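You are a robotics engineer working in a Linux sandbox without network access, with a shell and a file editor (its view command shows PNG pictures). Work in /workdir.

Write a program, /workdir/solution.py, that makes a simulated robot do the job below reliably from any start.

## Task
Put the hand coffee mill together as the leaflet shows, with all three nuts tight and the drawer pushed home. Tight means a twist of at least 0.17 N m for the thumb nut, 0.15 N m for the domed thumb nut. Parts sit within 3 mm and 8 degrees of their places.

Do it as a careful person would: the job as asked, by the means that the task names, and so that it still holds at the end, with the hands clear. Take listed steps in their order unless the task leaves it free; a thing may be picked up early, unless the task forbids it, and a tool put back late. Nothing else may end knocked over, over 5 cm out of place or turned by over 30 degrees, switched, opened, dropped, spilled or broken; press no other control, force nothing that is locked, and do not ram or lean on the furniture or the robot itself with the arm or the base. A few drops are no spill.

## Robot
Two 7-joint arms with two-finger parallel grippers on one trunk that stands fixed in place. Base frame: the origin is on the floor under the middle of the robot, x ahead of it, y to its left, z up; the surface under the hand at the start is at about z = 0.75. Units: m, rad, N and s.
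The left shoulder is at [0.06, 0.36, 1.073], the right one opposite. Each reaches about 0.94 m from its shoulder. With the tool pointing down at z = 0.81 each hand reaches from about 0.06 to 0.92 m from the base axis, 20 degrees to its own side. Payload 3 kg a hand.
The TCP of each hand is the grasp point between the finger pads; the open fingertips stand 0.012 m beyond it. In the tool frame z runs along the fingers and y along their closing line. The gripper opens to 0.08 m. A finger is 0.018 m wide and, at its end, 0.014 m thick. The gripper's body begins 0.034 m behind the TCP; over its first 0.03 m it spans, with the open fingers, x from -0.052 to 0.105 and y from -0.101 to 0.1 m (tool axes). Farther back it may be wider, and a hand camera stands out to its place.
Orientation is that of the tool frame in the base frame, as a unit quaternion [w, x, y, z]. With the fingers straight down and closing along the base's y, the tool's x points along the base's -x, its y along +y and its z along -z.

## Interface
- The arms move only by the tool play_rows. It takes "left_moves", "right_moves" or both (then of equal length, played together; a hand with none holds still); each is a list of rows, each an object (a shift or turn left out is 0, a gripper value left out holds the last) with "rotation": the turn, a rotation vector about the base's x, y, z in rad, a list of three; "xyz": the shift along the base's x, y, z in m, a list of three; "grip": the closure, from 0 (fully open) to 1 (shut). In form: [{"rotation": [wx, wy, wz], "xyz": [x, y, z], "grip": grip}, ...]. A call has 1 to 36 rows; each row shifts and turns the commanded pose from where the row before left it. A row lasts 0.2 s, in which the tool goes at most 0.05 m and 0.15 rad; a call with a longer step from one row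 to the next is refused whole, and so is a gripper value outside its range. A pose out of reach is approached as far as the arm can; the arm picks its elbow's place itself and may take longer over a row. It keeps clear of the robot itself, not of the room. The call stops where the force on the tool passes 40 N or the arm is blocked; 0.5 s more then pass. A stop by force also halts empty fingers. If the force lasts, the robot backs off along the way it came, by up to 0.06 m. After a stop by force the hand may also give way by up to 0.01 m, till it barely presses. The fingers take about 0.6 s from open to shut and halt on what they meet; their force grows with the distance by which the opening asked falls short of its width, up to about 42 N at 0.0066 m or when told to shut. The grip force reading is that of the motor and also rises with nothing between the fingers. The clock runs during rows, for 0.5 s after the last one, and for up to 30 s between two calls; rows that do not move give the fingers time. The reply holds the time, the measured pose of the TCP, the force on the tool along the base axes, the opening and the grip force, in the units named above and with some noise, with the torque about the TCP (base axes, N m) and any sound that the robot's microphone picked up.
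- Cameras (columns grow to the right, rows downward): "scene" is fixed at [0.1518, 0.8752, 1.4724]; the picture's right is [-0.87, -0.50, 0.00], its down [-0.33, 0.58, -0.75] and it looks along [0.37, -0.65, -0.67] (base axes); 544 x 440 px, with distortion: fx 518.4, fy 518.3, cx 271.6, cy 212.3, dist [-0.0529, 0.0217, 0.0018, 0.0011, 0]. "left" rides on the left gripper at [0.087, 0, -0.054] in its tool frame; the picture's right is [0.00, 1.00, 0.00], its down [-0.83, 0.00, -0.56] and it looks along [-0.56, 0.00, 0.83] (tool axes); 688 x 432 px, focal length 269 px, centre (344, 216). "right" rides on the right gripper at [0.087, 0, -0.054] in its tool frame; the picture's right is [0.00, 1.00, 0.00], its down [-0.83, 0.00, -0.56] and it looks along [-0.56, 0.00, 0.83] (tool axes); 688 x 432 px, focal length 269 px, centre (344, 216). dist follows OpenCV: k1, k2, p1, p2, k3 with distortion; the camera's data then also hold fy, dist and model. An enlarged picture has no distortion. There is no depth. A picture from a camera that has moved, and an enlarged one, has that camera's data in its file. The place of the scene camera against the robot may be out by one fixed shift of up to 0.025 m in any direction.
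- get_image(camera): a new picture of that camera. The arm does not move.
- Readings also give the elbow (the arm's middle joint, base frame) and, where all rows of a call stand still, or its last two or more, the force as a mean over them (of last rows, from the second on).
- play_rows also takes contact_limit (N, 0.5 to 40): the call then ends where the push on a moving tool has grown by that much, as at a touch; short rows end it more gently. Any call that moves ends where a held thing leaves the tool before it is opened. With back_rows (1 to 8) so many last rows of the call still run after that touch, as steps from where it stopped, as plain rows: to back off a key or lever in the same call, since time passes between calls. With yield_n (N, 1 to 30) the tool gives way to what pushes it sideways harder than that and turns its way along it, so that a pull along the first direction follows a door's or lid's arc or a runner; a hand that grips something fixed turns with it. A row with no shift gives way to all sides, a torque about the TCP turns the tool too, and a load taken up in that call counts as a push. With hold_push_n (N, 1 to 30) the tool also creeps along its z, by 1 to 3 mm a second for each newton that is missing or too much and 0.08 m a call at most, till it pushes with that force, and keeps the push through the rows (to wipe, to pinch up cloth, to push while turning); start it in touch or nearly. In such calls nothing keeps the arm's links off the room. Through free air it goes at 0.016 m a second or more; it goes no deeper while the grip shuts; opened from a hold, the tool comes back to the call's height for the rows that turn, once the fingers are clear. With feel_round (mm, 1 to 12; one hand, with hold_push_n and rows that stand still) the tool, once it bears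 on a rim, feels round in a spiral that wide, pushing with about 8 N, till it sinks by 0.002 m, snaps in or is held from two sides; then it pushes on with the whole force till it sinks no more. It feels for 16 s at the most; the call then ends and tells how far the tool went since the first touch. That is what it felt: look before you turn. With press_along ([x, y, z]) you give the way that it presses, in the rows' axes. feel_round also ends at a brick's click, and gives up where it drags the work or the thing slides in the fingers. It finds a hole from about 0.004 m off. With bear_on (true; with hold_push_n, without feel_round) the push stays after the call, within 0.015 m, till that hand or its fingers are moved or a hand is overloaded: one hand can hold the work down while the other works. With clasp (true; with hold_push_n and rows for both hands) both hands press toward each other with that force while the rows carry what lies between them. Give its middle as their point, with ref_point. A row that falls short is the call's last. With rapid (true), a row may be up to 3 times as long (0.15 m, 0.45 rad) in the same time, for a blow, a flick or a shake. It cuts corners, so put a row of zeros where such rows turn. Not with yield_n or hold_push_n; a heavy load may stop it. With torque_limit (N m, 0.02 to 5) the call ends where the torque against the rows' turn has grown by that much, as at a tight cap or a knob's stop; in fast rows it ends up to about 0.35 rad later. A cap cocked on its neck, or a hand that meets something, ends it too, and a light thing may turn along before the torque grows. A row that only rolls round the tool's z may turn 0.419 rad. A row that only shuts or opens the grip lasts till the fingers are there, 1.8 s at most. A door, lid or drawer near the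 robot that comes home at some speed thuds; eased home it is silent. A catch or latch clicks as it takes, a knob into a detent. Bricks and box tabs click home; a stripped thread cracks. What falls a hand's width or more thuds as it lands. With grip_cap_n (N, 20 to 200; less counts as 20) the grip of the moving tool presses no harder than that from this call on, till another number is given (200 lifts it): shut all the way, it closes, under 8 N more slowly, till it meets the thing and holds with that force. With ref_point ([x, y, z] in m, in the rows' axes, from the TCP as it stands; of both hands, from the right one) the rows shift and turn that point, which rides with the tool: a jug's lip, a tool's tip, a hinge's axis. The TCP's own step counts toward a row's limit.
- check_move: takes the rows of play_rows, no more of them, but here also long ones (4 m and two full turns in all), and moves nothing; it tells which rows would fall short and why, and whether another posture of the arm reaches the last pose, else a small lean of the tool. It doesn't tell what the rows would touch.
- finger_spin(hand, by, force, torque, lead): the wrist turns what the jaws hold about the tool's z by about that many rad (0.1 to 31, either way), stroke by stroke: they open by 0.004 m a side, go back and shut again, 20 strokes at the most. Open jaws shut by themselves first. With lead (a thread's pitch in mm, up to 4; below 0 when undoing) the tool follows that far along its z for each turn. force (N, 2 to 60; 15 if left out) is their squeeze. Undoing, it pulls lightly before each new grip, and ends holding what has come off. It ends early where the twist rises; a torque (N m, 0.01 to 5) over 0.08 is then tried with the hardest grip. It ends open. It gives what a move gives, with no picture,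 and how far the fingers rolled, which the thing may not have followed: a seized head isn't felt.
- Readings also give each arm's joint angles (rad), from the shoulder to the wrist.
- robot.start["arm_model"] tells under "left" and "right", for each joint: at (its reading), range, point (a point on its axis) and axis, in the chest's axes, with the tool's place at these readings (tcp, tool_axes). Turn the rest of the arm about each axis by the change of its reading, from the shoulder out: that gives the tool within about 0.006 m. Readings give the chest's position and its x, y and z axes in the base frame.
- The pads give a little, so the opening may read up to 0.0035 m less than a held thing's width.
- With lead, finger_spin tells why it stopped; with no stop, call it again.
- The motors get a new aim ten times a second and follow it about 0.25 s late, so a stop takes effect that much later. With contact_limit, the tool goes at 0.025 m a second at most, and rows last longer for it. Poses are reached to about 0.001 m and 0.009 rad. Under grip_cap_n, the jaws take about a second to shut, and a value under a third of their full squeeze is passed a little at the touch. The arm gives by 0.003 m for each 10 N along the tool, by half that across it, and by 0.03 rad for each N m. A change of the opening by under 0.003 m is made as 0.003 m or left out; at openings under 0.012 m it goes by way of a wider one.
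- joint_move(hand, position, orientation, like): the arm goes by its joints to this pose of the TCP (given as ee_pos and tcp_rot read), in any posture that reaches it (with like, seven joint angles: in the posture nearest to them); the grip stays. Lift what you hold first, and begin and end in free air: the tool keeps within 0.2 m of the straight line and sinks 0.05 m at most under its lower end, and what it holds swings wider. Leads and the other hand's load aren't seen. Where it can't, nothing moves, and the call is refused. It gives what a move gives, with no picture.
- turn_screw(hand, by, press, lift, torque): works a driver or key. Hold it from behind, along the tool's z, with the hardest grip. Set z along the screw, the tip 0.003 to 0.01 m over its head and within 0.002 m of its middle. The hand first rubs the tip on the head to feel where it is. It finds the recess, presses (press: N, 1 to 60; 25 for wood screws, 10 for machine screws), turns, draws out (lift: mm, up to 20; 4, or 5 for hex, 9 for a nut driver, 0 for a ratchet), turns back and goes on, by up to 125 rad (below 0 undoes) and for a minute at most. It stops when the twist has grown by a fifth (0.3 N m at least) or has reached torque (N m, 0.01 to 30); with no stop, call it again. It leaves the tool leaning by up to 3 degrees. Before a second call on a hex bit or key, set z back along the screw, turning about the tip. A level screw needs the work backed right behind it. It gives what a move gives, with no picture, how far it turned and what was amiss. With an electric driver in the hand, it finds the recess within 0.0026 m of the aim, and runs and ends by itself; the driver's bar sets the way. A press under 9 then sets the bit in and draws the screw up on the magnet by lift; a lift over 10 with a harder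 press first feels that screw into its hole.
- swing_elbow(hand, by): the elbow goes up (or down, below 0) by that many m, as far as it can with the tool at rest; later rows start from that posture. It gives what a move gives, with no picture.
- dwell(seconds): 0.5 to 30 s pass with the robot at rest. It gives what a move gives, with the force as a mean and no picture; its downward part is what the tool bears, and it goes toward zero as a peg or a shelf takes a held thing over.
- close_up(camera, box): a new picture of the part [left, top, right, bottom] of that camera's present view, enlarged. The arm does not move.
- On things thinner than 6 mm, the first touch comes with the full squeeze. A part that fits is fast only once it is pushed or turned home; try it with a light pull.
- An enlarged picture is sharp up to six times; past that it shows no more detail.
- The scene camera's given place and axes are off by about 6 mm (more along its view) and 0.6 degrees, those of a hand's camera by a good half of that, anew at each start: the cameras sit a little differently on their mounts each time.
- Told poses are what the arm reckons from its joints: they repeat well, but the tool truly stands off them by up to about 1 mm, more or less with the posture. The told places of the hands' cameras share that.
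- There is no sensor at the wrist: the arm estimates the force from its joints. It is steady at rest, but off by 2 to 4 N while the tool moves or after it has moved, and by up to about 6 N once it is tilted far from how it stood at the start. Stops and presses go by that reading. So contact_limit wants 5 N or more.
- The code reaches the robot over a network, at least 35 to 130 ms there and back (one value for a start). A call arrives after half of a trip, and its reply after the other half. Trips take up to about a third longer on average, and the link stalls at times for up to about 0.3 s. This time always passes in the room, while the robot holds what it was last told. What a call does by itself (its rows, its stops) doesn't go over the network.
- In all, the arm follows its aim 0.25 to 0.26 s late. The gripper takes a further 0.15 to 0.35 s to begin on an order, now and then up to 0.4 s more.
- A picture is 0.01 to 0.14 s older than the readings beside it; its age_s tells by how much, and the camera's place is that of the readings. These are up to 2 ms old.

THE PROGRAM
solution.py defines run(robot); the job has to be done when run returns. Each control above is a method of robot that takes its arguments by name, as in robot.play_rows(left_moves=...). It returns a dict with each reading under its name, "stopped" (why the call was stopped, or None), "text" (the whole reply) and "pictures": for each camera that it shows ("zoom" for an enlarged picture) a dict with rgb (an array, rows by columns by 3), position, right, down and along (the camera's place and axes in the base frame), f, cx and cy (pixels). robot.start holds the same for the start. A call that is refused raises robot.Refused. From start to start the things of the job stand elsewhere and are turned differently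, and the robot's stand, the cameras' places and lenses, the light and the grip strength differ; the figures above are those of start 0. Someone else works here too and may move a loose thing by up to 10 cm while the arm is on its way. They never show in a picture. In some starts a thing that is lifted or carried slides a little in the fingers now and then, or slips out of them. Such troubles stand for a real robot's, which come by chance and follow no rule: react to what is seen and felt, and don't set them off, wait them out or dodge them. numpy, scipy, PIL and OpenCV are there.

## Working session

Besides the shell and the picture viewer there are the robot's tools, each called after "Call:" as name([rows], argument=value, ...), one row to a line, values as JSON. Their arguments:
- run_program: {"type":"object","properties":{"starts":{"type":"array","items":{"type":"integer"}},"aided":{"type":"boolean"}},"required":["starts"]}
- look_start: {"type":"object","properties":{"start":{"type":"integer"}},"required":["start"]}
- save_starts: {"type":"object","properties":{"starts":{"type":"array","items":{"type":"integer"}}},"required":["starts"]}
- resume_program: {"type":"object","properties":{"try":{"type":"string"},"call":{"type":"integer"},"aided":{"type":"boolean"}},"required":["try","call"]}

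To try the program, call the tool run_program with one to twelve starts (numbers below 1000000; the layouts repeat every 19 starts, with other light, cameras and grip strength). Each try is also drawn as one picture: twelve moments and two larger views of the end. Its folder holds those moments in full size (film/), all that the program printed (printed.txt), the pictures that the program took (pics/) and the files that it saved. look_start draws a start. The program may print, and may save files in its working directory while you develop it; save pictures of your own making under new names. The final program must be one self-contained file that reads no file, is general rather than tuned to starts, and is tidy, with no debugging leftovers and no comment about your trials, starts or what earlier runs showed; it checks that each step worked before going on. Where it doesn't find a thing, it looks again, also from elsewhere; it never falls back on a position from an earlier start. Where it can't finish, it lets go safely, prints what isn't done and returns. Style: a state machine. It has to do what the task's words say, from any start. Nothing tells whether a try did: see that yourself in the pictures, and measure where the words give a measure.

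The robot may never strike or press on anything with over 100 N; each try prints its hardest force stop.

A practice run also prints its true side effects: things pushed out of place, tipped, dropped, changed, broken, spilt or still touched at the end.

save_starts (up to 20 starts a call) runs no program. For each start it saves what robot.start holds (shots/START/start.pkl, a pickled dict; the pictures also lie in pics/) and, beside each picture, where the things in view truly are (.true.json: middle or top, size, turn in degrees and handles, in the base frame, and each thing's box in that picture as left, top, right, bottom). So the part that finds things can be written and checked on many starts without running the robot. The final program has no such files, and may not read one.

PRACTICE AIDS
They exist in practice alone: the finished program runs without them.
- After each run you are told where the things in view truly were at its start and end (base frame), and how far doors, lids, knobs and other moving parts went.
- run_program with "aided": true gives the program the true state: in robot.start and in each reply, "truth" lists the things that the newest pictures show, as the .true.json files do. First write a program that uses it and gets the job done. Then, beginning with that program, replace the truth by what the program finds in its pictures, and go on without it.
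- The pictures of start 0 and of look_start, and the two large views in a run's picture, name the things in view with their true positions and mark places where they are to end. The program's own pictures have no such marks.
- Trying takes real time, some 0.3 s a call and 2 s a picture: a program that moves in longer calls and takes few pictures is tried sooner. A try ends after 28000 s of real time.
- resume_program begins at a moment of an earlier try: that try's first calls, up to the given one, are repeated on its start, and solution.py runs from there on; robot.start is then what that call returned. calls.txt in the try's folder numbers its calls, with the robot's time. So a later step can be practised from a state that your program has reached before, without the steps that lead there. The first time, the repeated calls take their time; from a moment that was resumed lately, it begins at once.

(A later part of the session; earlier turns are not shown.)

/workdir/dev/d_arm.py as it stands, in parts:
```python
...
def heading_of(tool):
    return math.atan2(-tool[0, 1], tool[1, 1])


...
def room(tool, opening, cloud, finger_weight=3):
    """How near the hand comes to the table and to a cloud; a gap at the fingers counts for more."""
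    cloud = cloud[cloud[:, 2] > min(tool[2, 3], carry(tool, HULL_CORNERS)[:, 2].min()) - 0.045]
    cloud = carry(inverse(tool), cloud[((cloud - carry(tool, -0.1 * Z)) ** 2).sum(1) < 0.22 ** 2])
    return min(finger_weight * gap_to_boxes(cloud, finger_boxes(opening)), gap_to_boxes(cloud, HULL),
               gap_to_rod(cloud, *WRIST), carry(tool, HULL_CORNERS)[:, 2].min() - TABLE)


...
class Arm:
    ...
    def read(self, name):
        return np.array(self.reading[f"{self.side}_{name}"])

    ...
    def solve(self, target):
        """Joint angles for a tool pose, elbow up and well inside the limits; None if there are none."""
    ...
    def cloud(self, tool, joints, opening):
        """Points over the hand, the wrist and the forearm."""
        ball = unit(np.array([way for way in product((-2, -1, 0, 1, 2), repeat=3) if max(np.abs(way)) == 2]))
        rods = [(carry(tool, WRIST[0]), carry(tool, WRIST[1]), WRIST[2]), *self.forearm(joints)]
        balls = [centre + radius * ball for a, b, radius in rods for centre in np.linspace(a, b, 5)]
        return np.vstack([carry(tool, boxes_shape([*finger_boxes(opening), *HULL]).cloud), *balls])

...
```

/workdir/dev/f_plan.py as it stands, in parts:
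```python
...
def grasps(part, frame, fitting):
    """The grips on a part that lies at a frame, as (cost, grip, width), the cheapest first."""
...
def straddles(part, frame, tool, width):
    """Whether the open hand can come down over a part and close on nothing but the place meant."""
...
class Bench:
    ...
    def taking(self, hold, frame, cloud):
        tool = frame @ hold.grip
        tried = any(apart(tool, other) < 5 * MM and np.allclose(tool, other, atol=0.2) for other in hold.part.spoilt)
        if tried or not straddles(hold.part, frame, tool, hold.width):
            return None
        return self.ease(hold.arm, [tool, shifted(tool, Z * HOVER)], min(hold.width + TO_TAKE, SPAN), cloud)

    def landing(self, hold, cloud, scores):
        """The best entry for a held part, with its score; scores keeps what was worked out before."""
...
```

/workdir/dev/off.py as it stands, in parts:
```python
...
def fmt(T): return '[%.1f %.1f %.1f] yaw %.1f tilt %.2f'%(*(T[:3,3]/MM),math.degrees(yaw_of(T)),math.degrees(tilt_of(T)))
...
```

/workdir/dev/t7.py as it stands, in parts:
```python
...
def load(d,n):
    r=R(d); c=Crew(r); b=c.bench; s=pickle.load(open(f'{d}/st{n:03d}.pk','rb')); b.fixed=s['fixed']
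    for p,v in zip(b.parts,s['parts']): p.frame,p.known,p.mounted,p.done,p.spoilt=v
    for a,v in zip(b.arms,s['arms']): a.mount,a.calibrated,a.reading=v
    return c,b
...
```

```bash
cd /workdir; awk '/TIGHTEN/{exit} {print}' runs/020_start40/log.txt | sed -e 's/ q \[.*//' -e 's/stopped in row.*asked.*/touch/' | tail -n +151 | grep -v "sight_case\|call play_rows.*touch" | cut -c1-170 | awk '!/fit d.*sight ring/ || (++n%4==0)' | head -130; python3 - <<'E'
import pickle
s=pickle.load(open('/workdir/runs/020_start40/start.pk','rb'))
for t in s['truth']: print(t['name'],t['centre'],t['yaw'])
E
```

```text
 362.0 c238    feel short 6.2 F [0.1, 0.0, -0.2] side [-0.1 -0.   6.2]
 363.1 c239   SETBACK the ring burr will not go in
 363.1 c239 RECOVER ring burr
 364.7 c240 CARRY ring burr
 369.0 c241 SET_DOWN ring burr
 373.8 c246    feel short 1.9 F [0.1, 0.5, -2.1] side [-0.2  1.   1.9]
 375.0 c247    grip 56.1
 376.2 c249 PLAN ring burr
 376.2 c249   move left ring burr at [441.0 479.3 750.5] y11.5 t0.0 h-0.6>-0.6 lean 0.80>0.80 fit cpu 0.2
 376.2 c249 GRASP ring burr
 380.6 c253    feel short 1.2 F [0.9, -1.7, 0.3] side [0.6 0.1 1.2]
 384.7 c257    grip 46.6
 385.7 c259    fit d050 sight ring met 0.54 d [ 0.6 -0.  -0.2] [-0.4 -1.3 -0.6] [441.4 480.3 770.7] y9.1 t1.5
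 385.7 c259 CARRY ring burr
 389.8 c260 SEAT ring burr
 389.8 c263    square d053 [np.float64(0.62), np.float64(0.57), np.float64(0.53), np.float64(0.53)] [-0.0 -0.0 154.8] y125.3 t0.0
 397.0 c267    feel short 0.3 F [2.1, 0.0, -2.5] side [ 0.3 -0.3  0.3]
 401.6 c273    feel short 5.6 F [0.8, -0.7, -2.5] side [-0.1 -0.1  5.6]
 406.6 c280    feel short 18.8 F [1.2, 0.6, -1.9] side [-0.1 -0.6 18.8]
 407.4 c282    fit d058 sight ring met 0.61 d [ 0.9 -0.6  1.4] [-1.7 -2.9  0.4] rel [-1.5 0.7 92.2] y-179.2 t3.1
 411.4 c287    feel short 19.2 F [1.4, 0.8, -2.2] side [-0.5 -0.5 19.2]
 416.2 c294    feel short 21.3 F [1.0, 0.9, -1.4] side [-2.7  1.2 21.1]
 421.7 c304    feel short 21.4 F [2.0, -0.2, -2.4] side [-4.9  1.5 20.8]
 422.5 c306    fit d066 sight ring met 0.68 d [ 0.9 -0.7 -0.4] [-1.  -2.   0.3] rel [2.6 -0.5 87.2] y-179.6 t5.8
 427.1 c314    feel short 22.5 F [4.5, -0.1, 0.9] side [-7.6  2.6 21.1]
 427.9 c315   SETBACK the ring burr will not go in
 427.9 c315 RECOVER ring burr
 429.4 c316 CARRY ring burr
 433.3 c317 SET_DOWN ring burr
 437.2 c322    feel short 1.6 F [1.7, -0.6, 2.5] side [0.5 0.  1.6]
 439.2 c323    grip 56.8
 440.4 c325 PLAN ring burr
 440.4 c325   move left ring burr at [440.5 479.9 750.2] y2.3 t0.0 h-0.7>-0.6 lean 0.80>0.80 fit cpu 0.2
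 440.4 c325 GRASP ring burr
 442.1 c327    fit d072 sight ring met 0.58 d [-0.2  0.   0. ] [-0.1 -0.1 -1.2] [440.3 479.9 750.2] y1.1 t0.1
 444.7 c329    feel short 0.7 F [1.7, 0.2, 0.7] side [ 0.6 -0.   0.8]
 448.8 c333    grip 46.2
 449.8 c335 CARRY ring burr
 454.1 c336 SEAT ring burr
 454.1 c339    square d076 [np.float64(0.65), np.float64(0.61), np.float64(0.53), np.float64(0.57)] [0.0 -0.1 154.8] y127.7 t0.0
 461.2 c343    feel short 0.1 F [-0.4, 0.4, -1.5] side [-1.2  0.1  0.1]
 465.6 c349    feel short 5.7 F [1.6, -0.1, 0.5] side [ 0.8 -0.3  5.7]
 466.4 c351    fit d079 sight ring met 0.64 d [-0.4 -0.4  0.7] [-0.1 -0.1 -2.3] rel [0.7 -0.6 90.6] y177.7 t0.4
 471.1 c356    feel short 6.7 F [1.0, 0.6, 0.1] side [-0.3 -0.3  6.7]
 476.5 c363    feel short 5.8 F [1.9, -0.6, 0.9] side [0.2 0.3 5.8]
 482.0 c370    feel short 6.3 F [1.4, 1.3, 0.4] side [0.2 0.6 6.3]
 487.3 c377    feel short 5.8 F [0.6, -0.2, 0.1] side [ 1.1 -0.4  5.9]
 488.1 c379    fit d087 sight ring met 0.64 d [ 0.2 -0.6  0.4] [-0.8 -0.5 -0.9] rel [0.8 0.2 91.2] y179.3 t0.9
 493.0 c384    feel short 5.7 F [0.7, 0.5, 0.2] side [0.1 0.2 5.7]
 493.8 c385   SETBACK the ring burr will not go in
 493.8 c385 RECOVER ring burr
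 495.4 c386 CARRY ring burr
 499.2 c387 SET_DOWN ring burr
 502.9 c392    feel short 1.6 F [0.4, 0.7, 4.4] side [ 0.3 -0.2  1.6]
 504.8 c393    grip 55.9
 505.9 c395 PLAN ring burr
 505.9 c395   move left ring burr at [439.5 479.7 750.2] y-2.9 t0.0 h-0.8>-0.6 lean 0.80>0.80 fit cpu 0.2
 505.9 c395 GRASP ring burr
 510.1 c399    feel short -0.3 F [0.5, -0.2, 0.7] side [ 0.4 -0.5 -0.3]
 514.4 c403    grip 46.2
 515.4 c405    fit d092 sight ring met 0.57 d [ 0.  -0.3  0.4] [-0.1 -0.2 -0.3] [439.5 479.0 770.1] y-2.1 t0.3
 515.4 c405 CARRY ring burr
 519.7 c406 SEAT ring burr
 519.7 c409    square d095 [np.float64(0.64), np.float64(0.61), np.float64(0.53), np.float64(0.51)] [0.1 -0.1 154.8] y128.0 t0.0
 527.3 c413    feel short -1.4 F [1.1, 0.5, -1.1] side [-0.6 -0.4 -1.4]
 532.0 c419    feel short 5.9 F [1.0, 0.7, 0.5] side [-0.1  0.1  5.9]
 537.6 c426    feel short 6.2 F [1.4, 1.4, 0.4] side [0.1 0.  6.2]
 538.5 c428    fit d100 sight ring met 0.63 d [0.2 0.2 0.4] [0.1 0.2 0.5] rel [-0.1 0.3 90.6] y-179.3 t0.1
 543.1 c433    feel short 6.6 F [1.7, 0.0, 0.1] side [ 0.3 -0.4  6.6]
 548.5 c440    feel short 6.1 F [1.6, 0.8, -0.3] side [ 0.6 -0.   6.1]
 553.4 c447    feel short 19.3 F [0.4, -0.4, -0.1] side [ 0.6 -0.4 19.4]
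 559.0 c454    feel short 4.5 F [1.1, -0.4, 0.6] side [-0.   0.3  4.5]
 560.0 c455   SETBACK the ring burr will not go in
 560.0 c455 RECOVER ring burr
 561.6 c456 CARRY ring burr
 565.4 c457 SET_DOWN ring burr
 565.4 c458    fit d108 sight ring met 0.57 d [-0.   0.2  1.2] [ 0.   0.7 -0.3] [439.4 481.0 765.4] y4.1 t1.3
 569.5 c462    feel short 1.9 F [0.3, 0.3, -1.9] side [-0.3  0.3  1.9]
 570.6 c463    grip 56.5
 571.8 c465 PLAN ring burr
 571.8 c465   move left ring burr at [440.0 480.3 750.3] y4.8 t0.0 h-0.7>-0.6 lean 0.80>0.80 fit cpu 0.2
 571.8 c465 GRASP ring burr
 575.9 c469    feel short -0.2 F [0.1, 0.7, 0.5] side [ 0.2  0.5 -0.2]
 580.0 c473    grip 46.0
 581.0 c475 CARRY ring burr
 585.4 c476 SEAT ring burr
 585.4 c477    fit d112 sight ring met 0.55 d [ 0.3 -0.2  0.1] [-0.2  0.2 -1. ] rel [-0.6 0.6 177.7] y179.1 t0.2
 585.4 c479    square d114 [np.float64(0.63), np.float64(0.57), np.float64(0.54), np.float64(0.56)] [-0.0 -0.1 154.8] y127.3 t0.0
 591.7 c482    feel short 0.7 F [1.2, 0.5, -2.1] side [-0.1  0.2  0.7]
 596.4 c488    feel short 6.0 F [0.4, 0.0, -0.9] side [ 0.4 -0.3  6. ]
 602.0 c495    feel short 5.7 F [1.3, 0.5, 0.1] side [ 0.2 -0.2  5.7]
 607.5 c502    feel short 6.6 F [0.1, 0.5, 1.3] side [0.1 0.3 6.6]
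 608.3 c504    fit d121 sight ring met 0.61 d [-0.2  0.2 -0.6] [ 0.1 -0.9 -1.9] rel [-0.2 -1.0 90.3] y178.1 t0.6
 612.7 c509    feel short 6.1 F [-0.2, 0.9, 0.0] side [ 0.8 -0.1  6.1]
 618.2 c516    feel short 5.9 F [1.9, -0.9, -0.1] side [ 0.2 -0.1  5.9]
 623.9 c523    feel short 5.6 F [1.0, -0.4, -0.5] side [-0.3  0.1  5.6]
 624.7 c524   SETBACK the ring burr will not go in
 624.7 c524 RECOVER ring burr
 626.3 c525 CARRY ring burr
 630.2 c526 SET_DOWN ring burr
 633.9 c531    feel short 1.2 F [-0.8, -0.2, 0.0] side [-0.3  0.7  1.2]
 635.1 c532    grip 56.1
 636.3 c534    fit d128 sight ring met 0.57 d [-0.3 -0.4  0.1] [-0.  -0.   0.8] [439.5 480.9 750.1] y1.0 t0.0
 636.3 c534 PLAN ring burr
 636.3 c534   move left ring burr at [439.5 480.9 750.1] y1.0 t0.0 h-0.8>-0.6 lean 0.80>0.80 fit cpu 0.2
 636.3 c534 GRASP ring burr
 640.9 c538    feel short 0.2 F [0.1, 0.4, -0.4] side [-0.  -0.   0.2]
 642.4 c539    grip 46.4
 643.4 c541 CARRY ring burr
 645.7 c542    call play_rows 2.3s stopped in row 8 (left hand): the held thing left the tool; the commanded pose is now the measured one 
 645.7 c542   SETBACK the part slipped out of the fingers
 645.7 c542 RECOVER ring burr
 645.7 c542 PLAN ring burr
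 645.7 c542 FIND ring burr
 654.9 c546    spot ring burr 0.34 [482.0 401.2 749.6] y103.0 t0.0 | 0.28 [481.9 401.3 781.1] y-76.6 t180.0 | 0.17 [720.0 204.2 856.3] y-168.7 t58.9 tint [[0.11, -0.02], 
 668.3 c550    fit d131 examine ring met 0.69 d [ 0.1 -0.1  0.8] [-0.3  0.1  0.1] [482.2 401.1 750.4] y103.1 t0.3
 668.3 c550 PLAN ring burr
 668.3 c550   move left ring burr at [482.2 401.1 750.4] y103.1 t0.3 h1.0>-0.6 lean 0.80>0.80 fit cpu 0.3
 668.3 c550 GRASP ring burr
 676.3 c554    feel short -0.7 F [0.0, -2.8, -0.3] side [ 0.2 -0.  -0.7]
 680.3 c558    grip 45.1
 681.3 c560    fit d133 sight ring met 0.62 d [ 0.2  0.3 -0.3] [ 0.  -0.1  0. ] [481.4 401.6 770.6] y103.4 t0.2
 681.3 c560 CARRY ring burr
 685.3 c561 SEAT ring burr
 685.3 c564    square d136 [np.float64(0.64), np.float64(0.62), np.float64(0.52), np.float64(0.61)] [0.0 -0.2 154.8] y127.7 t0.0
 692.4 c568    feel short 0.9 F [1.3, -0.2, -2.4] side [-0.2 -0.4  0.9]
 696.8 c574    feel short 1.1 F [1.6, 0.4, 1.1] side [0.2 0.  1.1]
 698.5 c575    grip 56.1
 701.1 c577 CHECK ring burr
 701.1 c579 PLAN ring burr
mill case [0.657, 0.207, 0.802] -170.0
burr spindle [0.522, 0.324, 0.808] -53.0
ring burr [0.606, 0.408, 0.765] 15.0
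hopper [0.667, 0.592, 0.777] 137.0
thrust collar [0.683, 0.371, 0.754] 58.0
crank [0.429, 0.275, 0.769] -64.0
grounds drawer [0.849, -0.067, 0.771] -55.0
thumb nut [0.673, 0.05, 0.759] 152.0
thumb nut [0.471, 0.05, 0.759] 157.0
domed thumb nut [0.604, -0.068, 0.76] 22.0
vanilla syrup [0.628, -0.165, 0.816] -84.0
mint syrup [0.558, -0.24, 0.816] -87.0
cherry syrup [0.718, -0.245, 0.816] -98.0
syrup stand [0.613, -0.43, 0.767] -90.0
```

```bash
cd /workdir; cat dev/b_fit.py; cat dev/t7.py; cat dev/off.py
```

```text
# --------------------------------------------------------------------------- pictures and fitting

class View:
    """A picture, the place of its camera, and the things known to stand in front of it."""

    def __init__(self, picture, mount=None):
        self.rgb = picture["rgb"]
        self.f = picture["f"]
        self.centre = np.array([picture["cx"], picture["cy"]]) - 0.5
        axes = np.array([picture["right"], picture["down"], picture["along"]]).T
        self.told = pose(picture["position"], Rotation.from_matrix(axes).as_matrix())
        self.camera = self.told if mount is None else self.told @ mount
        self.screens = []
        self._reduced = {}

    def reduced(self, n):
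        """The picture, its dark parts lifted, halved n times."""
        if n not in self._reduced:
            image = np.sqrt(self.rgb.astype(np.float32) / 255)
            if n:
                image = cv2.resize(image, None, fx=0.5 ** n, fy=0.5 ** n, interpolation=cv2.INTER_AREA)
            self._reduced[n] = cv2.GaussianBlur(image, (0, 0), 0.7)
        return self._reduced[n]

    def pixels(self, seen):
        """Where points that are given in the camera's axes lie in the picture."""
        return self.centre + self.f * seen[..., :2] / np.maximum(seen[..., 2:], 1e-3)

    def project(self, points):
        return self.pixels(carry(inverse(self.camera), points))

    def inside(self, pixels, margin=3):
        size = np.array(self.rgb.shape[1::-1])
        return ((pixels > margin) & (pixels < size - 1 - margin)).all(-1)

    def shows(self, points, own=None):
        """Which of these points lie in the picture and behind none of its screens but their own."""
        shown = self.inside(self.project(points))
        for shape, frame in self.screens:
            if shape is not own:
                back = inverse(frame)
                shown[shown] = ~shape.hides(carry(back, points[shown]), carry(back, self.camera[:3, 3]))
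        return shown

    @cached_property
    def unmasked(self):
        """Where the picture is not covered by the hand, which is its first screen."""
        mask = np.ones(self.rgb.shape[:2], np.uint8)
        shape, frame = self.screens[0]
        for box in shape.boxes:
            corners = carry(inverse(self.camera) @ frame, list(product(*box.T)))
            cv2.fillConvexPoly(mask, cv2.convexHull(self.pixels(corners).clip(-9999, 9999).astype(np.int32)), 0)
        return cv2.erode(mask, np.ones((15, 15)))

    @property
    def white(self):
        """The colour of the brighter part of the picture, to measure tints against."""
        colours = self.rgb[self.unmasked > 0][::7].astype(float)
        return np.median(colours[colours.sum(1) > np.percentile(colours.sum(1), 60)], 0)

    def tint(self, shape, frame, white):
        """The logarithms of red and of blue over green on a shape; None if too little of it shows."""
        points = shape.cloud[::len(shape.cloud) // 200 + 1]
        points = carry(frame, points[~shape.hides(points, carry(inverse(frame), self.camera[:3, 3]))])
        points = points[self.shows(points, shape)]
        if len(points) < 10:
            return None
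        red, green, blue = np.log((255 * np.median(self.sample(self.project(points)), 0) ** 2 + 3) / white)
        return np.array([red - green, blue - green])

    def sample(self, pixels, n=0):
        grid = ((pixels + 0.5) * 0.5 ** n - 0.5).astype(np.float32)
        flat = grid.reshape(len(grid), -1, 2)
        values = cv2.remap(self.reduced(n), flat, None, cv2.INTER_LINEAR, borderMode=cv2.BORDER_REPLICATE)
        return values.reshape(grid.shape[:-1] + (3,))


class Trace:
    """A shape's edge points in one view, and the picture's edges that run near each of them."""

    FAINT = 0.005

    def __init__(self, view, shape, relative, reach):
        self.view = view
        points, tangents = shape.edges(inverse(relative)[:3, 3])
        ways = view.pixels(carry(relative, points + tangents * 0.1 * MM)) - view.pixels(carry(relative, points))
        size = view.f * MM / np.maximum(carry(relative, points)[:, 2], 1e-3)
        keep = view.shows(carry(view.camera @ relative, points), shape)
        keep &= np.linalg.norm(ways, axis=1) > 0.03 * size
        self.points, self.size, ways = points[keep], size[keep] / MM, unit(ways[keep])
        self.normals = ways[:, ::-1] * [1, -1]
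        self.pixels = view.pixels(carry(relative, self.points))
        self.offsets, self.weights, self.grain = np.zeros((0, 1)), np.zeros((0, 1)), 1
        if len(self.points):
            self._search(ways, reach * np.median(self.size))

    def _search(self, ways, reach):
        n = int(np.clip(math.ceil(math.log2(max(reach, 1) / 12)), 0, 3))
        self.grain = 2 ** n
        span = int(reach / self.grain) + 4
        across = np.arange(-span, span + 1)[None, :, None, None] * self.normals[:, None, None]
        along = np.arange(-2, 3)[None, None, :, None] * ways[:, None, None]
        strip = self.view.sample(self.pixels[:, None, None] + (across + along) * self.grain, n).mean(2)
        slope = np.linalg.norm(strip[:, 2:] - strip[:, :-2], axis=2) / 2
        left, mid, right = slope[:, :-2], slope[:, 1:-1], slope[:, 2:]
        peaks = np.where((mid > left) & (mid >= right), mid, 0)
        fine = 0.5 * (left - right) / np.minimum(left - 2 * mid + right, -1e-9)
        best = np.argsort(-peaks, axis=1)[:, :4]
        peaks = np.take_along_axis(peaks, best, 1)
        self.offsets = (best - span + 2 + np.take_along_axis(np.clip(fine, -1, 1), best, 1)) * self.grain
        self.weights = peaks ** 2 / (peaks ** 2 + (2 * self.FAINT) ** 2) * np.sqrt(peaks / (peaks[:, :1] + 1e-9))

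    def moved(self, relative):
        return ((self.view.pixels(carry(relative, self.points)) - self.pixels) * self.normals).sum(1)

    def likeness(self, moved, width):
        """For each point and each edge near it, how well they agree; and the width used, in pixels."""
        width = np.hypot(width * self.size, 0.6 * self.grain)[:, None]
        return self.weights * np.exp(-0.5 * ((self.offsets - moved[:, None]) / width) ** 2), width[:, 0]


def adjust(place, start, leeway, reach):
    """Finds the numbers that lay shapes best onto the edges in their views.

    place(numbers) lists (view, shape, the shape's pose in the camera's axes); leeway tells how far each
    number is expected to stray from its start. Returns the numbers and the share of edges that were met.
    """
    start, leeway = np.array(start, float), np.array(leeway, float)
    free = np.flatnonzero(leeway)
    numbers, fine = start.copy(), 0.12 * MM
    stages = [reach * 0.4 ** k for k in range(8) if reach * 0.4 ** k > 1.1 * MM] + [0.8 * MM, 0.5 * MM]
    for stage in stages:
        traces = [Trace(view, shape, relative, stage) for view, shape, relative in place(numbers)]
        slopes = []
        for i in free:
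            tried = place(numbers + 1e-5 * (np.arange(len(numbers)) == i))
            slopes.append(np.concatenate([t.moved(r) for t, (_, _, r) in zip(traces, tried)]) / 1e-5)
        slopes = np.array(slopes).reshape(len(free), -1).T
        ends = np.cumsum([len(t.points) for t in traces])[:-1]
        step, pull = np.zeros(len(free)), 20 / leeway[free] ** 2
        for width in np.geomspace(0.5 * stage, max(0.2 * stage, fine), 6):
            aims, trust = [], []
            for trace, moved in zip(traces, np.split(slopes @ step, ends)):
                likeness, pixels = trace.likeness(moved, width)
                total = likeness.sum(1)
                aims.append((likeness * trace.offsets).sum(1) / np.maximum(total, 1e-9))
                trust.append(total / (total + 0.15) / pixels ** 2)
            aims, trust = np.concatenate(aims), np.concatenate(trust)
            step = np.linalg.solve(slopes.T @ (slopes * trust[:, None]) + np.diag(pull),
                                   slopes.T @ (trust * aims) - pull * (numbers - start)[free])
        numbers[free] += step
    return numbers, support(place(numbers))


def matches(placed, width=0.2 * MM):
    """For each edge point that should be in sight, how well its picture bears it out, from 0 to 1."""
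    traces = [Trace(view, shape, relative, 3 * width) for view, shape, relative in placed]
    return np.concatenate([t.likeness(np.zeros(len(t.points)), width)[0].max(1) for t in traces])


def support(placed):
    met = matches(placed)
    return met.sum() / max(len(met), 20)


def laid(shapes, views, frame):
    return [(view, shape, inverse(view.camera) @ frame) for view in views for shape in shapes]


def locate(shapes, views, guess, leeway, reach):
    """The pose near a guess that some shapes share, and the share of their edges that the views show there.

    The leeway lists how far the guess may be out along and about the base's axes.
    """
    step, met = adjust(lambda step: laid(shapes, views, nudged(guess, step)), np.zeros(6), leeway, reach)
    return nudged(guess, step), met
exec(open('/workdir/dev/off.py').read())
class R:
    def __init__(s,d): s.start=pickle.load(open(d+'/start.pk','rb'))
def load(d,n):
    r=R(d); c=Crew(r); b=c.bench; s=pickle.load(open(f'{d}/st{n:03d}.pk','rb')); b.fixed=s['fixed']
    for p,v in zip(b.parts,s['parts']): p.frame,p.known,p.mounted,p.done,p.spoilt=v
    for a,v in zip(b.arms,s['arms']): a.mount,a.calibrated,a.reading=v
    return c,b
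if __name__=='__main__':
    c,b=load('runs/018_start39',18); a=b.left
    print(a.limits.round(2), a.joints, fmt(a.tool), fmt(b.right.tool))
    for place,h,l in STATIONS:
        for st in (0*X,.07*X,.07*Y):
            t=stance((0,0,0),h,l); t=shifted(t,place-(t@CAMERA)[:3,3]+st)
            w=carry(t,-.207*Z); j=a.solve(t)
            print(place,st,'%.3f'%np.linalg.norm(w-a.pivots[0]),None if j is None else j.round(2))
import sys,time,pickle; sys.path.insert(0,'/workdir/dev'); import sv,lay
for f in 'a_geom b_fit e_find c_parts d_arm f_plan g_crew h_job'.split(): exec(compile(open(f'/workdir/dev/{f}.py').read(),f,'exec'))
NM={'mill case':'case','burr spindle':'spindle','ring burr':'ring','hopper':'hopper','thumb nut':'nut','thrust collar':'collar','crank':'crank','domed thumb nut':'dome','grounds drawer':'drawer'}
def tp(t): n=NM[t['name']]; return pose(t['centre'][:2]+[TABLE],yaw=math.radians(t['yaw']))@pose({'crank':(-.0438,0,0),'drawer':(0,-.0447,0)}.get(n,(0,0,0)))
def fmt(T): return '[%.1f %.1f %.1f] yaw %.1f tilt %.2f'%(*(T[:3,3]/MM),math.degrees(yaw_of(T)),math.degrees(tilt_of(T)))
class R0:
    def __init__(s,k): s.start=pickle.load(open(f'/workdir/shots/{k}/start.pkl','rb'))
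def bench(k):
    r=R0(k); b=Bench(Arm(r,'left'),Arm(r,'right')); T=lay.truth(k); nuts=list(b.nuts); fx=[]
    for t in T:
        n=NM.get(t['name'])
        if n:
            p=(nuts.pop(0) if nuts else b.case) if n=="nut" else getattr(b,n)
            if not p.known: p.frame=tp(t); p.known=True
        elif 'syrup' in t['name']:
            fx.append(carry(pose(t['centre'][:2]+[TABLE],yaw=math.radians(t['yaw'])),Shape(2).box((-25,25),(-25,25),(0,105)).box((-10,10),(-10,10),(105,132)).cloud))
            if 'vanilla' in t['name']: sh=np.array(t['centre'])-(.628,-.165,.816)
    L=([np.array(t['centre']) for t in T if 'leaflet' in t['name']]+[np.array((.91,.33,0))])[0]-sh
    for y0,y1,x0 in((L[1]-.21,L[1]+.21,L[0]-.0965),(-.6,-.185,.82)):
        fx.append(np.array([(x0+s*.12,y,TABLE+s*.265) for s in np.arange(0,1,.02) for y in np.arange(y0,y1,.006)])+sh)
    fx.append(carry(pose(np.array((.72,.41,.75))+sh),Shape(2).lathe([(0,0),(22,0),(22,15),(0,15)]).cloud))
    b.fixed=np.vstack(fx); return b
def desc(m,fr):
    if m is None: return None
    t=fr@m.hold.grip; g=m.goal@m.hold.grip
    return '%s %s h%.1f>%.1f lean %.2f %s'%(m.hold.arm.side[0],m.hold.part.name[:6],heading_of(t),heading_of(g),math.atan2(t[2,0],-t[2,2]),'fit' if m.fitting else 'to '+fmt(m.goal))
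```

```bash
cd /workdir; cat dev/e_find.py; cat dev/a_geom.py
```

```text
# --------------------------------------------------------------------------- searching pictures

CELL = 2 * MM               # the grain of a bird's-eye map
TILE = 24                   # cells that share one template
WAYS = 8                    # edge directions that are told apart


class Rest:
    """One way in which a shape can lie on a level surface, and how it then looks from each side."""

    def __init__(self, shape, up, symmetry):
        self.shape, self.up = shape, up
        tipped = Rotation.align_vectors([Z], [up])[0].as_matrix()
        cloud = shape.cloud @ tipped.T
        low, high = cloud.min(0), cloud.max(0)
        self.frame = pose(-np.array([*(low + high)[:2] / 2, low[2]]), tipped)
        self.radius = np.linalg.norm(carry(self.frame, shape.cloud)[:, :2], axis=1).max()
        period = 2 * math.pi / (symmetry if abs(up[2]) > 0.99 else 1)
        count = math.ceil(period * self.radius / (3.5 * CELL))
        self.yaws = np.arange(count) * period / count
        self.height = np.median(carry(self.frame, shape.points)[:, 2])
        self._looks = {}

    def look(self, slant, side):
        """Some of the edge points, with their directions, as seen at this slant from this side."""
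        key = (min(round(slant / 0.25), 4), round(side / (math.pi / 8)) % 16)
        if key not in self._looks:
            eye = turn(Z * key[1] * math.pi / 8) @ turn(Y * max(0.25 * key[0], 0.05)) @ Z * 0.45
            points, tangents = self.shape.edges(carry(inverse(self.frame), eye))
            some = np.linspace(0, len(points) - 1, 56).astype(int)
            self._looks[key] = carry(self.frame, points[some]), tangents[some] @ self.frame[:3, :3].T
        return self._looks[key]


def stable_ups(shape, symmetry):
    """The directions, in the shape's axes, that point up when it lies at rest; its own z comes first."""
    faces, middle = ConvexHull(shape.cloud).equations, shape.cloud.mean(0)
    heights = -(faces[:, :3] @ middle + faces[:, 3])
    spins = [turn(Z * k * 2 * math.pi / symmetry) for k in range(symmetry)]
    ups = [Z]
    for i in np.argsort(heights):
        up = -faces[i, :3]
        new = max((spin @ up) @ other for spin in spins for other in ups) < math.cos(0.3)
        if new and (faces[:, :3] @ (middle - up * heights[i]) + faces[:, 3]).max() < 0.02 * MM:
            ups.append(up)
    return ups


def edge_map(view, height, corner, size):
    """A bird's-eye map of the plane at a height that tells, for each direction, where edges run that way."""
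    xs, ys = (corner[i] + CELL * np.arange(size[i]) for i in (0, 1))
    pixels = view.project(np.stack([*np.meshgrid(xs, ys, indexing="ij"), np.full(size, height)], -1))
    image = view.sample(pixels, int(np.clip(math.log2(CELL * view.f / (view.camera[2, 3] - height)), 0, 3)))
    dx, dy = (cv2.Sobel(image, -1, *order, scale=1 / 8) for order in ((0, 1), (1, 0)))
    xx, xy, yy = (dx * dx).sum(2), (dx * dy).sum(2), (dy * dy).sum(2)
    shown = view.inside(pixels) & (cv2.remap(view.unmasked, pixels.astype(np.float32), None, cv2.INTER_NEAREST) > 0)
    strength = shown * (xx + yy) / (xx + yy + 0.012 ** 2)
    layers = []
    for angle in np.arange(WAYS) * math.pi / WAYS:
        c, s = math.cos(angle), math.sin(angle)
        share = (s * s * xx - 2 * s * c * xy + c * c * yy) / (xx + yy + 1e-12)
        layer = (strength * share ** 5).astype(np.float32)
        layers.append((layer + 2 * cv2.dilate(layer, np.ones((3, 3)))) / 3)
    return (100 * (layers - 0.8 * np.mean(layers, 0))).astype(np.int8)


def scan(view, rest, surface, area, most=8):
    """The likeliest poses, with their scores, of a shape that lies in this way within an area (low, high)."""
    height, eye = surface + rest.height, view.camera[:3, 3]
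    pad = int(rest.radius / CELL) + 50
    tiles = np.ceil((area[1] - area[0]) / (TILE * CELL)).astype(int)
    corner = area[0] - pad * CELL
    edges = edge_map(view, height, corner, tuple(tiles * TILE + 2 * pad))
    windows = np.lib.stride_tricks.sliding_window_view(edges, (TILE, TILE), (1, 2))
    spins = np.array([turn(Z * yaw) for yaw in rest.yaws])
    found = []
    for tile in np.ndindex(*tiles):
        middle = np.array([*area[0] + (np.array(tile) + 0.5) * TILE * CELL, surface])
        if not view.inside(view.project(middle + Z * rest.height), -20):
            continue
        sight = eye - middle
        slant, side = math.acos(unit(sight)[2]), math.atan2(sight[1], sight[0])
        looks = np.array([rest.look(slant, side - yaw) for yaw in rest.yaws]) @ spins.transpose(0, 2, 1)[:, None]
        rays = np.stack([looks[:, 0], looks[:, 0] + looks[:, 1] * MM]) - sight
        spots = eye[:2] + rays[..., :2] * (height - eye[2]) / rays[..., 2:]
        run = spots[1] - spots[0]
        way = np.round(np.arctan2(run[..., 1], run[..., 0]) * WAYS / math.pi).astype(int) % WAYS
        cells = np.clip(np.round((spots[0] - corner) / CELL - TILE / 2), 0, np.array(windows.shape[1:3]) - 1).astype(int)
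        scores = windows[way, cells[..., 0], cells[..., 1]].sum(1, dtype=np.int16)
        k, *cell = np.unravel_index(scores.argmax(), scores.shape)
        place = middle + np.array([*(np.array(cell) - TILE / 2) * CELL, 0])
        found.append((scores.max() / (100 * way.shape[1]), pose(place, spins[k]) @ rest.frame, place))
    best = []
    for entry in sorted(found, key=lambda entry: -entry[0]):
        if len(best) < most and all(np.linalg.norm(entry[2] - other[2]) > 10 * MM for other in best):
            best.append(entry)
    return [entry[:2] for entry in best]


def relief(views):
    """Points on whatever stands above the table, from pictures taken a little apart at one height."""
    def local_mean(values):
        return cv2.blur(values, (5, 5))

    first = views[0]
    images = [view.reduced(0) / cv2.GaussianBlur(view.reduced(0) + 0.02, (0, 0), 5) for view in views]
    images = [image * view.unmasked[..., None] for view, image in zip(views, images)]
    power = local_mean(((images[0] - local_mean(images[0])) ** 2).sum(2)) + 1e-3
    lens = np.array([[first.f, 0, first.centre[0]], [0, first.f, first.centre[1]], [0, 0, 1]])
    rays, eye = first.camera[:3, :3] @ np.linalg.inv(lens), first.camera[:3, 3]
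    drops = 1 / np.arange(1 / (eye[2] - TABLE + 0.03), 1 / (eye[2] - TABLE - 0.28), 0.035)

    def warped(view, image, drop):
        warp = lens @ view.camera[:3, :3].T @ (rays - np.outer(eye - view.camera[:3, 3], rays[2]) / drop)
        return cv2.warpPerspective(image, warp, power.shape[::-1], flags=cv2.WARP_INVERSE_MAP | cv2.INTER_LINEAR)

    costs = np.zeros((len(drops), *power.shape), np.uint8)
    for layer, drop in zip(costs, drops):
        misfit = sum((warped(view, image, drop) - images[0]) ** 2 for view, image in zip(views[1:], images[1:]))
        layer[:] = np.minimum(60 * local_mean(cv2.transform(misfit, np.ones((1, 3)))) / power, 255)
    open_below = cv2.erode(np.min([warped(view, view.unmasked, eye[2] - TABLE) for view in views], 0), np.ones((5, 5)))
    best, least = costs.argmin(0), costs.min(0)
    for near in range(-4, 5):
        np.put_along_axis(costs, np.clip(best + near, 0, len(drops) - 1)[None], 255, 0)
    sure = (costs.min(0) > 2.0 * least + 6) & (least < 60) & (open_below > 0)
    best = cv2.filterSpeckles(np.where(sure, best, -9).astype(np.int16), -9, 50, 1)[0]
    rows, columns = np.nonzero(best >= 0)
    pixels = np.stack([columns, rows, np.ones(len(rows))], 1)
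    nearness, flat = 1 / drops[best[rows, columns]], 1 / (eye[2] - TABLE)
    bias = np.zeros(3)
    for band in (0.1, 0.06, 0.04, 0.03):
        table = np.abs(nearness - flat - pixels @ bias) < band
        bias = np.linalg.lstsq(pixels[table], nearness[table] - flat, rcond=None)[0]
    ways = pixels @ rays.T
    points = eye - ways / (ways[:, 2] * (nearness - pixels @ bias))[:, None]
    return points[points[:, 2] > TABLE + 0.011]


def skyline(points):
    """A cloud over the tops and down the sides of whatever the points lie on."""
    gap, low, size = 6 * MM, np.array([0.1, -0.7]), (170, 280)
    cells = np.round((points[:, :2] - low) / gap).astype(int)
    within = ((cells >= 0) & (cells < size)).all(1)
    tops, counts = np.zeros(size, np.float32), np.zeros(size)
    np.maximum.at(tops, tuple(cells[within].T), points[within, 2] - TABLE)
    np.add.at(counts, tuple(cells[within].T), 1)
    tops = cv2.morphologyEx(tops * (counts > 5), cv2.MORPH_CLOSE, np.ones((7, 7)))
    count, islands = cv2.connectedComponents(cv2.dilate((tops > 0).astype(np.uint8), np.ones((3, 3))))
    tops[np.bincount(islands[tops > 0], minlength=count)[islands] < 12] = 0
    summits = (tops > 0.07) & (tops > cv2.dilate(tops, np.ones((11, 11))) - 0.015)
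    tops[summits] += 0.035              # a clear top, such as a bottle's neck, does not show in the pictures
    feet, cloud = cv2.erode(tops, np.ones((3, 3))), []
    for under in np.arange(0, 0.34, 2 * gap):
        cells = np.argwhere((tops > 0) & (tops - under >= feet))
        cloud.append(np.column_stack([low + gap * cells, TABLE + tops[tuple(cells.T)] - under]))
    return np.vstack(cloud)
import math
from collections import Counter, namedtuple
from contextlib import suppress
from dataclasses import dataclass, replace
from enum import Enum, auto
from functools import cached_property
from itertools import islice, product

import cv2
import numpy as np
from scipy.spatial import ConvexHull, cKDTree
from scipy.spatial.transform import Rotation

MM = 1e-3
X, Y, Z = np.eye(3)
TABLE = 0.75


class Setback(Exception):
    """A step did not go as planned."""


# --------------------------------------------------------------------------- poses

def turn(vector):
    return cv2.Rodrigues(np.asarray(vector, float))[0]


def turn_between(start, end):
    """The rotation vector, in the outer axes, that takes one orientation to another."""
    return Rotation.from_matrix(end[:3, :3] @ start[:3, :3].T).as_rotvec()


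def pose(position=(0, 0, 0), rotation=None, yaw=0.0):
    result = np.eye(4)
    result[:3, :3] = turn(Z * yaw) if rotation is None else rotation
    result[:3, 3] = position
    return result


def inverse(frame):
    return pose(-frame[:3, :3].T @ frame[:3, 3], frame[:3, :3].T)


def carry(frame, points):
    return np.asarray(points) @ frame[:3, :3].T + frame[:3, 3]


def nudged(frame, step):
    """The frame shifted by step[:3] and turned about its origin by step[3:], in the outer axes."""
    return pose(frame[:3, 3] + step[:3], turn(step[3:]) @ frame[:3, :3])


def shifted(frame, shift):
    return pose(frame[:3, 3] + shift, frame[:3, :3])


def apart(one, other):
    return np.linalg.norm(one[:3, 3] - other[:3, 3])


def yaw_of(frame):
    return math.atan2(frame[1, 0], frame[0, 0])


def tilt_of(frame):
    return math.acos(np.clip(frame[2, 2], -1, 1))


def wrap(angle, period=2 * math.pi):
    return (angle + period / 2) % period - period / 2


def level(angle):
    return np.array([math.cos(angle), math.sin(angle), 0])


def unit(vector):
    return vector / np.maximum(np.linalg.norm(vector, axis=-1, keepdims=True), 1e-12)


# --------------------------------------------------------------------------- shapes

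class Shape:
    """A rigid thing made of turned and box-shaped solids, with the edges that a camera sees of it.

    Measures are given in mm and kept in m.
    """

    def __init__(self, spacing=1.0):
        self.spacing = spacing * MM
        self.points, self.tangents = np.zeros((0, 3)), np.zeros((0, 3))
        self.lathes, self.boxes = [], []

    def _add(self, points, tangents):
        self.points = np.vstack([self.points, points])
        self.tangents = np.vstack([self.tangents, np.broadcast_to(tangents, points.shape)])
        return self

    def _shares(self, length, least=2):
        count = max(least, int(length / self.spacing))
        return (np.arange(count) + 0.5) / count

    def _ring(self, radius, height):
        angle = 2 * math.pi * self._shares(2 * math.pi * radius, 12)
        out = np.stack([np.cos(angle), np.sin(angle), 0 * angle], 1)
        return out * radius + Z * height, np.cross(Z, out)

    def line(self, *corners):
        for a, b in zip(np.array(corners[:-1]) * MM, np.array(corners[1:]) * MM):
            self._add(a + np.outer(self._shares(np.linalg.norm(b - a)), b - a), unit(b - a))
        return self

    def circle(self, radius, at):
        points, tangents = self._ring(radius * MM, 0)
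        return self._add(points + np.array(at) * MM, tangents)

    def box(self, xs, ys, zs, edges=True):
        self.boxes.append(np.sort([xs, ys, zs]).T * MM)
        if edges:
            for z in zs:
                self.line(*[(xs[i], ys[j], z) for i, j in ((0, 0), (0, 1), (1, 1), (1, 0), (0, 0))])
            for x in xs:
                for y in ys:
                    self.line((x, y, zs[0]), (x, y, zs[1]))
        return self

    def lathe(self, profile, at=(0, 0, 0), rotation=None, soft=()):
        """A turned solid from its (radius, height) corners; the soft ones show only in outline."""
        frame = pose(np.array(at) * MM, rotation)
        profile = np.array(profile) * MM
        self.lathes.append((frame, profile, soft))
        for i, (radius, height) in enumerate(profile):
            closes = i == len(profile) - 1 and np.allclose(profile[0], profile[-1])
            if radius > 0 and i not in soft and not closes:
                points, tangents = self._ring(radius, height)
                self._add(carry(frame, points), tangents @ frame[:3, :3].T)
        return self

    def _outlines(self, eye):
        """Where the sight lines from the eye graze the turned solids."""
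        for frame, profile, soft in self.lathes:
            e = carry(inverse(frame), eye)
            far, bearing = max(math.hypot(e[0], e[1]), 1e-9), math.atan2(e[1], e[0])
            rise, flare = np.diff(profile[:, 1]), np.diff(profile[:, 0])
            for (r, z), dr, dz in zip(profile, flare, rise):
                cosine = (r + dr / dz * (e[2] - z)) / far if abs(dz) > 0.4 * MM else 2
                for angle in (bearing + s * math.acos(cosine) for s in (-1, 1) if abs(cosine) < 1):
                    along = level(angle) * dr + Z * dz
                    points = level(angle) * r + Z * z + np.outer(self._shares(math.hypot(dr, dz), 1), along)
                    yield carry(frame, points), np.tile(frame[:3, :3] @ unit(along), (len(points), 1))
            for i in soft:
                points, tangents = self._ring(*profile[i])
                out, sight = np.cross(tangents, Z), e - points
                before, after = (((out * rise[k] - Z * flare[k]) * sight).sum(1) for k in (i - 1, i))
                grazed = before * after < 0
                yield carry(frame, points[grazed]), tangents[grazed] @ frame[:3, :3].T

    @cached_property
    def cloud(self):
        """Points all over the surface, for keeping clear of it."""
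        gap, patches = 3 * max(self.spacing, 1.6 * MM), []
        for low, high in self.boxes:
            ticks = [np.linspace(a, b, 2 + int((b - a) / gap)) for a, b in zip(low, high)]
            grid = np.stack(np.meshgrid(*ticks), -1).reshape(-1, 3)
            patches.append(grid[((grid == low) | (grid == high)).any(1)])
        for frame, profile, _ in self.lathes:
            for a, b in zip(profile[:-1], profile[1:]):
                for radius, height in np.linspace(a, b, 2 + int(np.linalg.norm(b - a) / gap))[1:]:
                    angle = np.linspace(0, 2 * math.pi, 6 + int(2 * math.pi * radius / gap), endpoint=False)
                    ring = np.stack([radius * np.cos(angle), radius * np.sin(angle), height + 0 * angle], 1)
                    patches.append(carry(frame, ring))
        return np.vstack(patches)

    @cached_property
    def bounds(self):
        return np.array([self.cloud.min(0), self.cloud.max(0)])

    def hides(self, points, eye):
        """Which of the points this shape hides from the eye."""
        middle, radius = self.bounds.mean(0), np.linalg.norm(np.ptp(self.bounds, axis=0)) / 2
        hidden = np.linalg.norm(np.cross(unit(eye - points), middle - eye), axis=1) < radius
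        if hidden.any():
            hidden[hidden] = self._blocks(points[hidden], eye)
        return hidden

    def _blocks(self, points, eye):
        skin = 0.6 * MM
        ways = unit(eye - points)
        reach = np.linalg.norm(eye - points, axis=1)
        hidden = np.zeros(len(points), bool)
        with np.errstate(divide="ignore", invalid="ignore"):
            for low, high in self.boxes:
                a, b = (low + 0.05 * MM - points) / ways, (high - 0.05 * MM - points) / ways
                enter, leave = np.minimum(a, b).max(1), np.maximum(a, b).min(1)
                hidden |= (leave > np.maximum(enter, skin)) & (enter < reach)
            for frame, profile, _ in self.lathes:
                o, d = carry(inverse(frame), points), ways @ frame[:3, :3]
                oo, od, dd = ((u[:, :2] * v[:, :2]).sum(1) for u, v in ((o, o), (o, d), (d, d)))
                for (r0, z0), (r1, z1) in zip(profile[:-1], profile[1:]):
                    if abs(z1 - z0) < 1e-6:
                        t = (z0 - o[:, 2]) / d[:, 2]
                        r = np.sqrt(oo + 2 * t * od + t * t * dd)
                        hidden |= (t > skin) & (t < reach) & ((r - r0) * (r - r1) < 0)
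                        continue
                    slope = (r1 - r0) / (z1 - z0)
                    r, dr = r0 + slope * (o[:, 2] - z0), slope * d[:, 2]
                    a, b, c = dd - dr * dr, od - r * dr, oo - r * r
                    root = np.sqrt(b * b - a * c)
                    for t in ((-b - root) / a, (-b + root) / a):
                        z = o[:, 2] + t * d[:, 2]
                        hidden |= (t > skin) & (t < reach) & ((z - z0) * (z - z1) < 0)
        return hidden

    def edges(self, eye):
        """The edge points that are seen from the eye, with their directions."""
        found = [(self.points, self.tangents), *self._outlines(eye)]
        points, tangents = (np.vstack(column) for column in zip(*found))
        seen = ~self.hides(points, eye)
        return points[seen], tangents[seen]
```

```bash
cd /workdir; cat > dev/t15.py <<'E'
__name__='x'
exec(open('/workdir/dev/t7.py').read())
c,b=load('runs/020_start40',74); p=b.ring; a=b.left
print(fmt(p.frame)); cloud=b.cloud(p); sc={}
f=b.fixed; d=np.linalg.norm(f[:,:2]-p.frame[:2,3],axis=1); print('fixed near',np.sort(d)[:3], f[np.argsort(d)[:3]])
for cost,grip,width in grasps(p,p.frame,True):
    h=Hold(a,p,grip,width); t=p.frame@grip
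    st=straddles(p,p.frame,t,width); L=b.landing(h,cloud,sc)[0]
    lean=math.atan2(t[2,0],-t[2,2])
    if L is not None or (abs(lean)<.01): print('h%.2f lean %.2f'%(heading_of(t),lean),'strad',st,'land',L,'room %.1f'%(room(t,width+TO_TAKE,cloud)/MM),'solve',a.solve(t) is not None,'take',b.taking(h,p.frame,cloud))
E
OMP_NUM_THREADS=1 python3 dev/t15.py
```

```text
[606.1 407.5 749.8] yaw 14.8 tilt 0.02
fixed near [0.05503469 0.05503469 0.05653598] [[0.628      0.458      0.75580245]
 [0.628      0.458      0.7678025 ]
 [0.604      0.464      0.75586504]]
h-1.31 lean -0.00 strad True land None room 30.0 solve True take 0.020999999999999998
h-1.05 lean -0.00 strad True land None room 30.0 solve True take 0.020999999999999998
h-0.79 lean -0.00 strad True land None room 30.0 solve True take 0.020999999999999998
h-0.53 lean -0.00 strad True land None room 30.0 solve True take 0.020999999999999998
h-0.26 lean -0.00 strad True land None room 26.5 solve True take 0.020999999999999998
h-0.00 lean -0.00 strad True land None room 26.4 solve True take 0.020999999999999998
h0.26 lean -0.00 strad True land None room 27.9 solve True take 0.020999999999999998
h0.52 lean 0.00 strad True land None room 25.8 solve True take 0.020999999999999998
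h0.78 lean 0.00 strad True land None room 30.0 solve True take 0.020999999999999998
h1.04 lean 0.00 strad True land None room 30.0 solve True take 0.020999999999999998
h1.31 lean 0.00 strad True land None room 30.0 solve True take 0.020999999999999998
h1.57 lean 0.00 strad True land None room 26.5 solve True take 0.02094906734306138
h1.83 lean 0.00 strad True land None room 26.8 solve True take 0.018331235832614808
h2.09 lean 0.00 strad True land None room 28.6 solve False take None
h2.35 lean 0.00 strad True land None room 30.0 solve False take None
h2.62 lean 0.00 strad True land None room 30.0 solve False take None
h2.88 lean 0.00 strad True land None room 26.5 solve False take None
h3.14 lean 0.00 strad True land None room 26.4 solve True take 0.019175622414108882
h-2.88 lean 0.00 strad True land None room 27.9 solve True take 0.020999999999999998
h-2.62 lean -0.00 strad True land None room 25.8 solve True take 0.020999999999999998
h-2.36 lean -0.00 strad True land None room 30.0 solve True take 0.020999999999999998
h-2.10 lean -0.00 strad True land None room 30.0 solve True take 0.020999999999999998
h-1.84 lean -0.00 strad True land None room 30.0 solve True take 0.020999999999999998
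h-1.57 lean -0.00 strad True land None room 30.0 solve True take 0.020999999999999998
```

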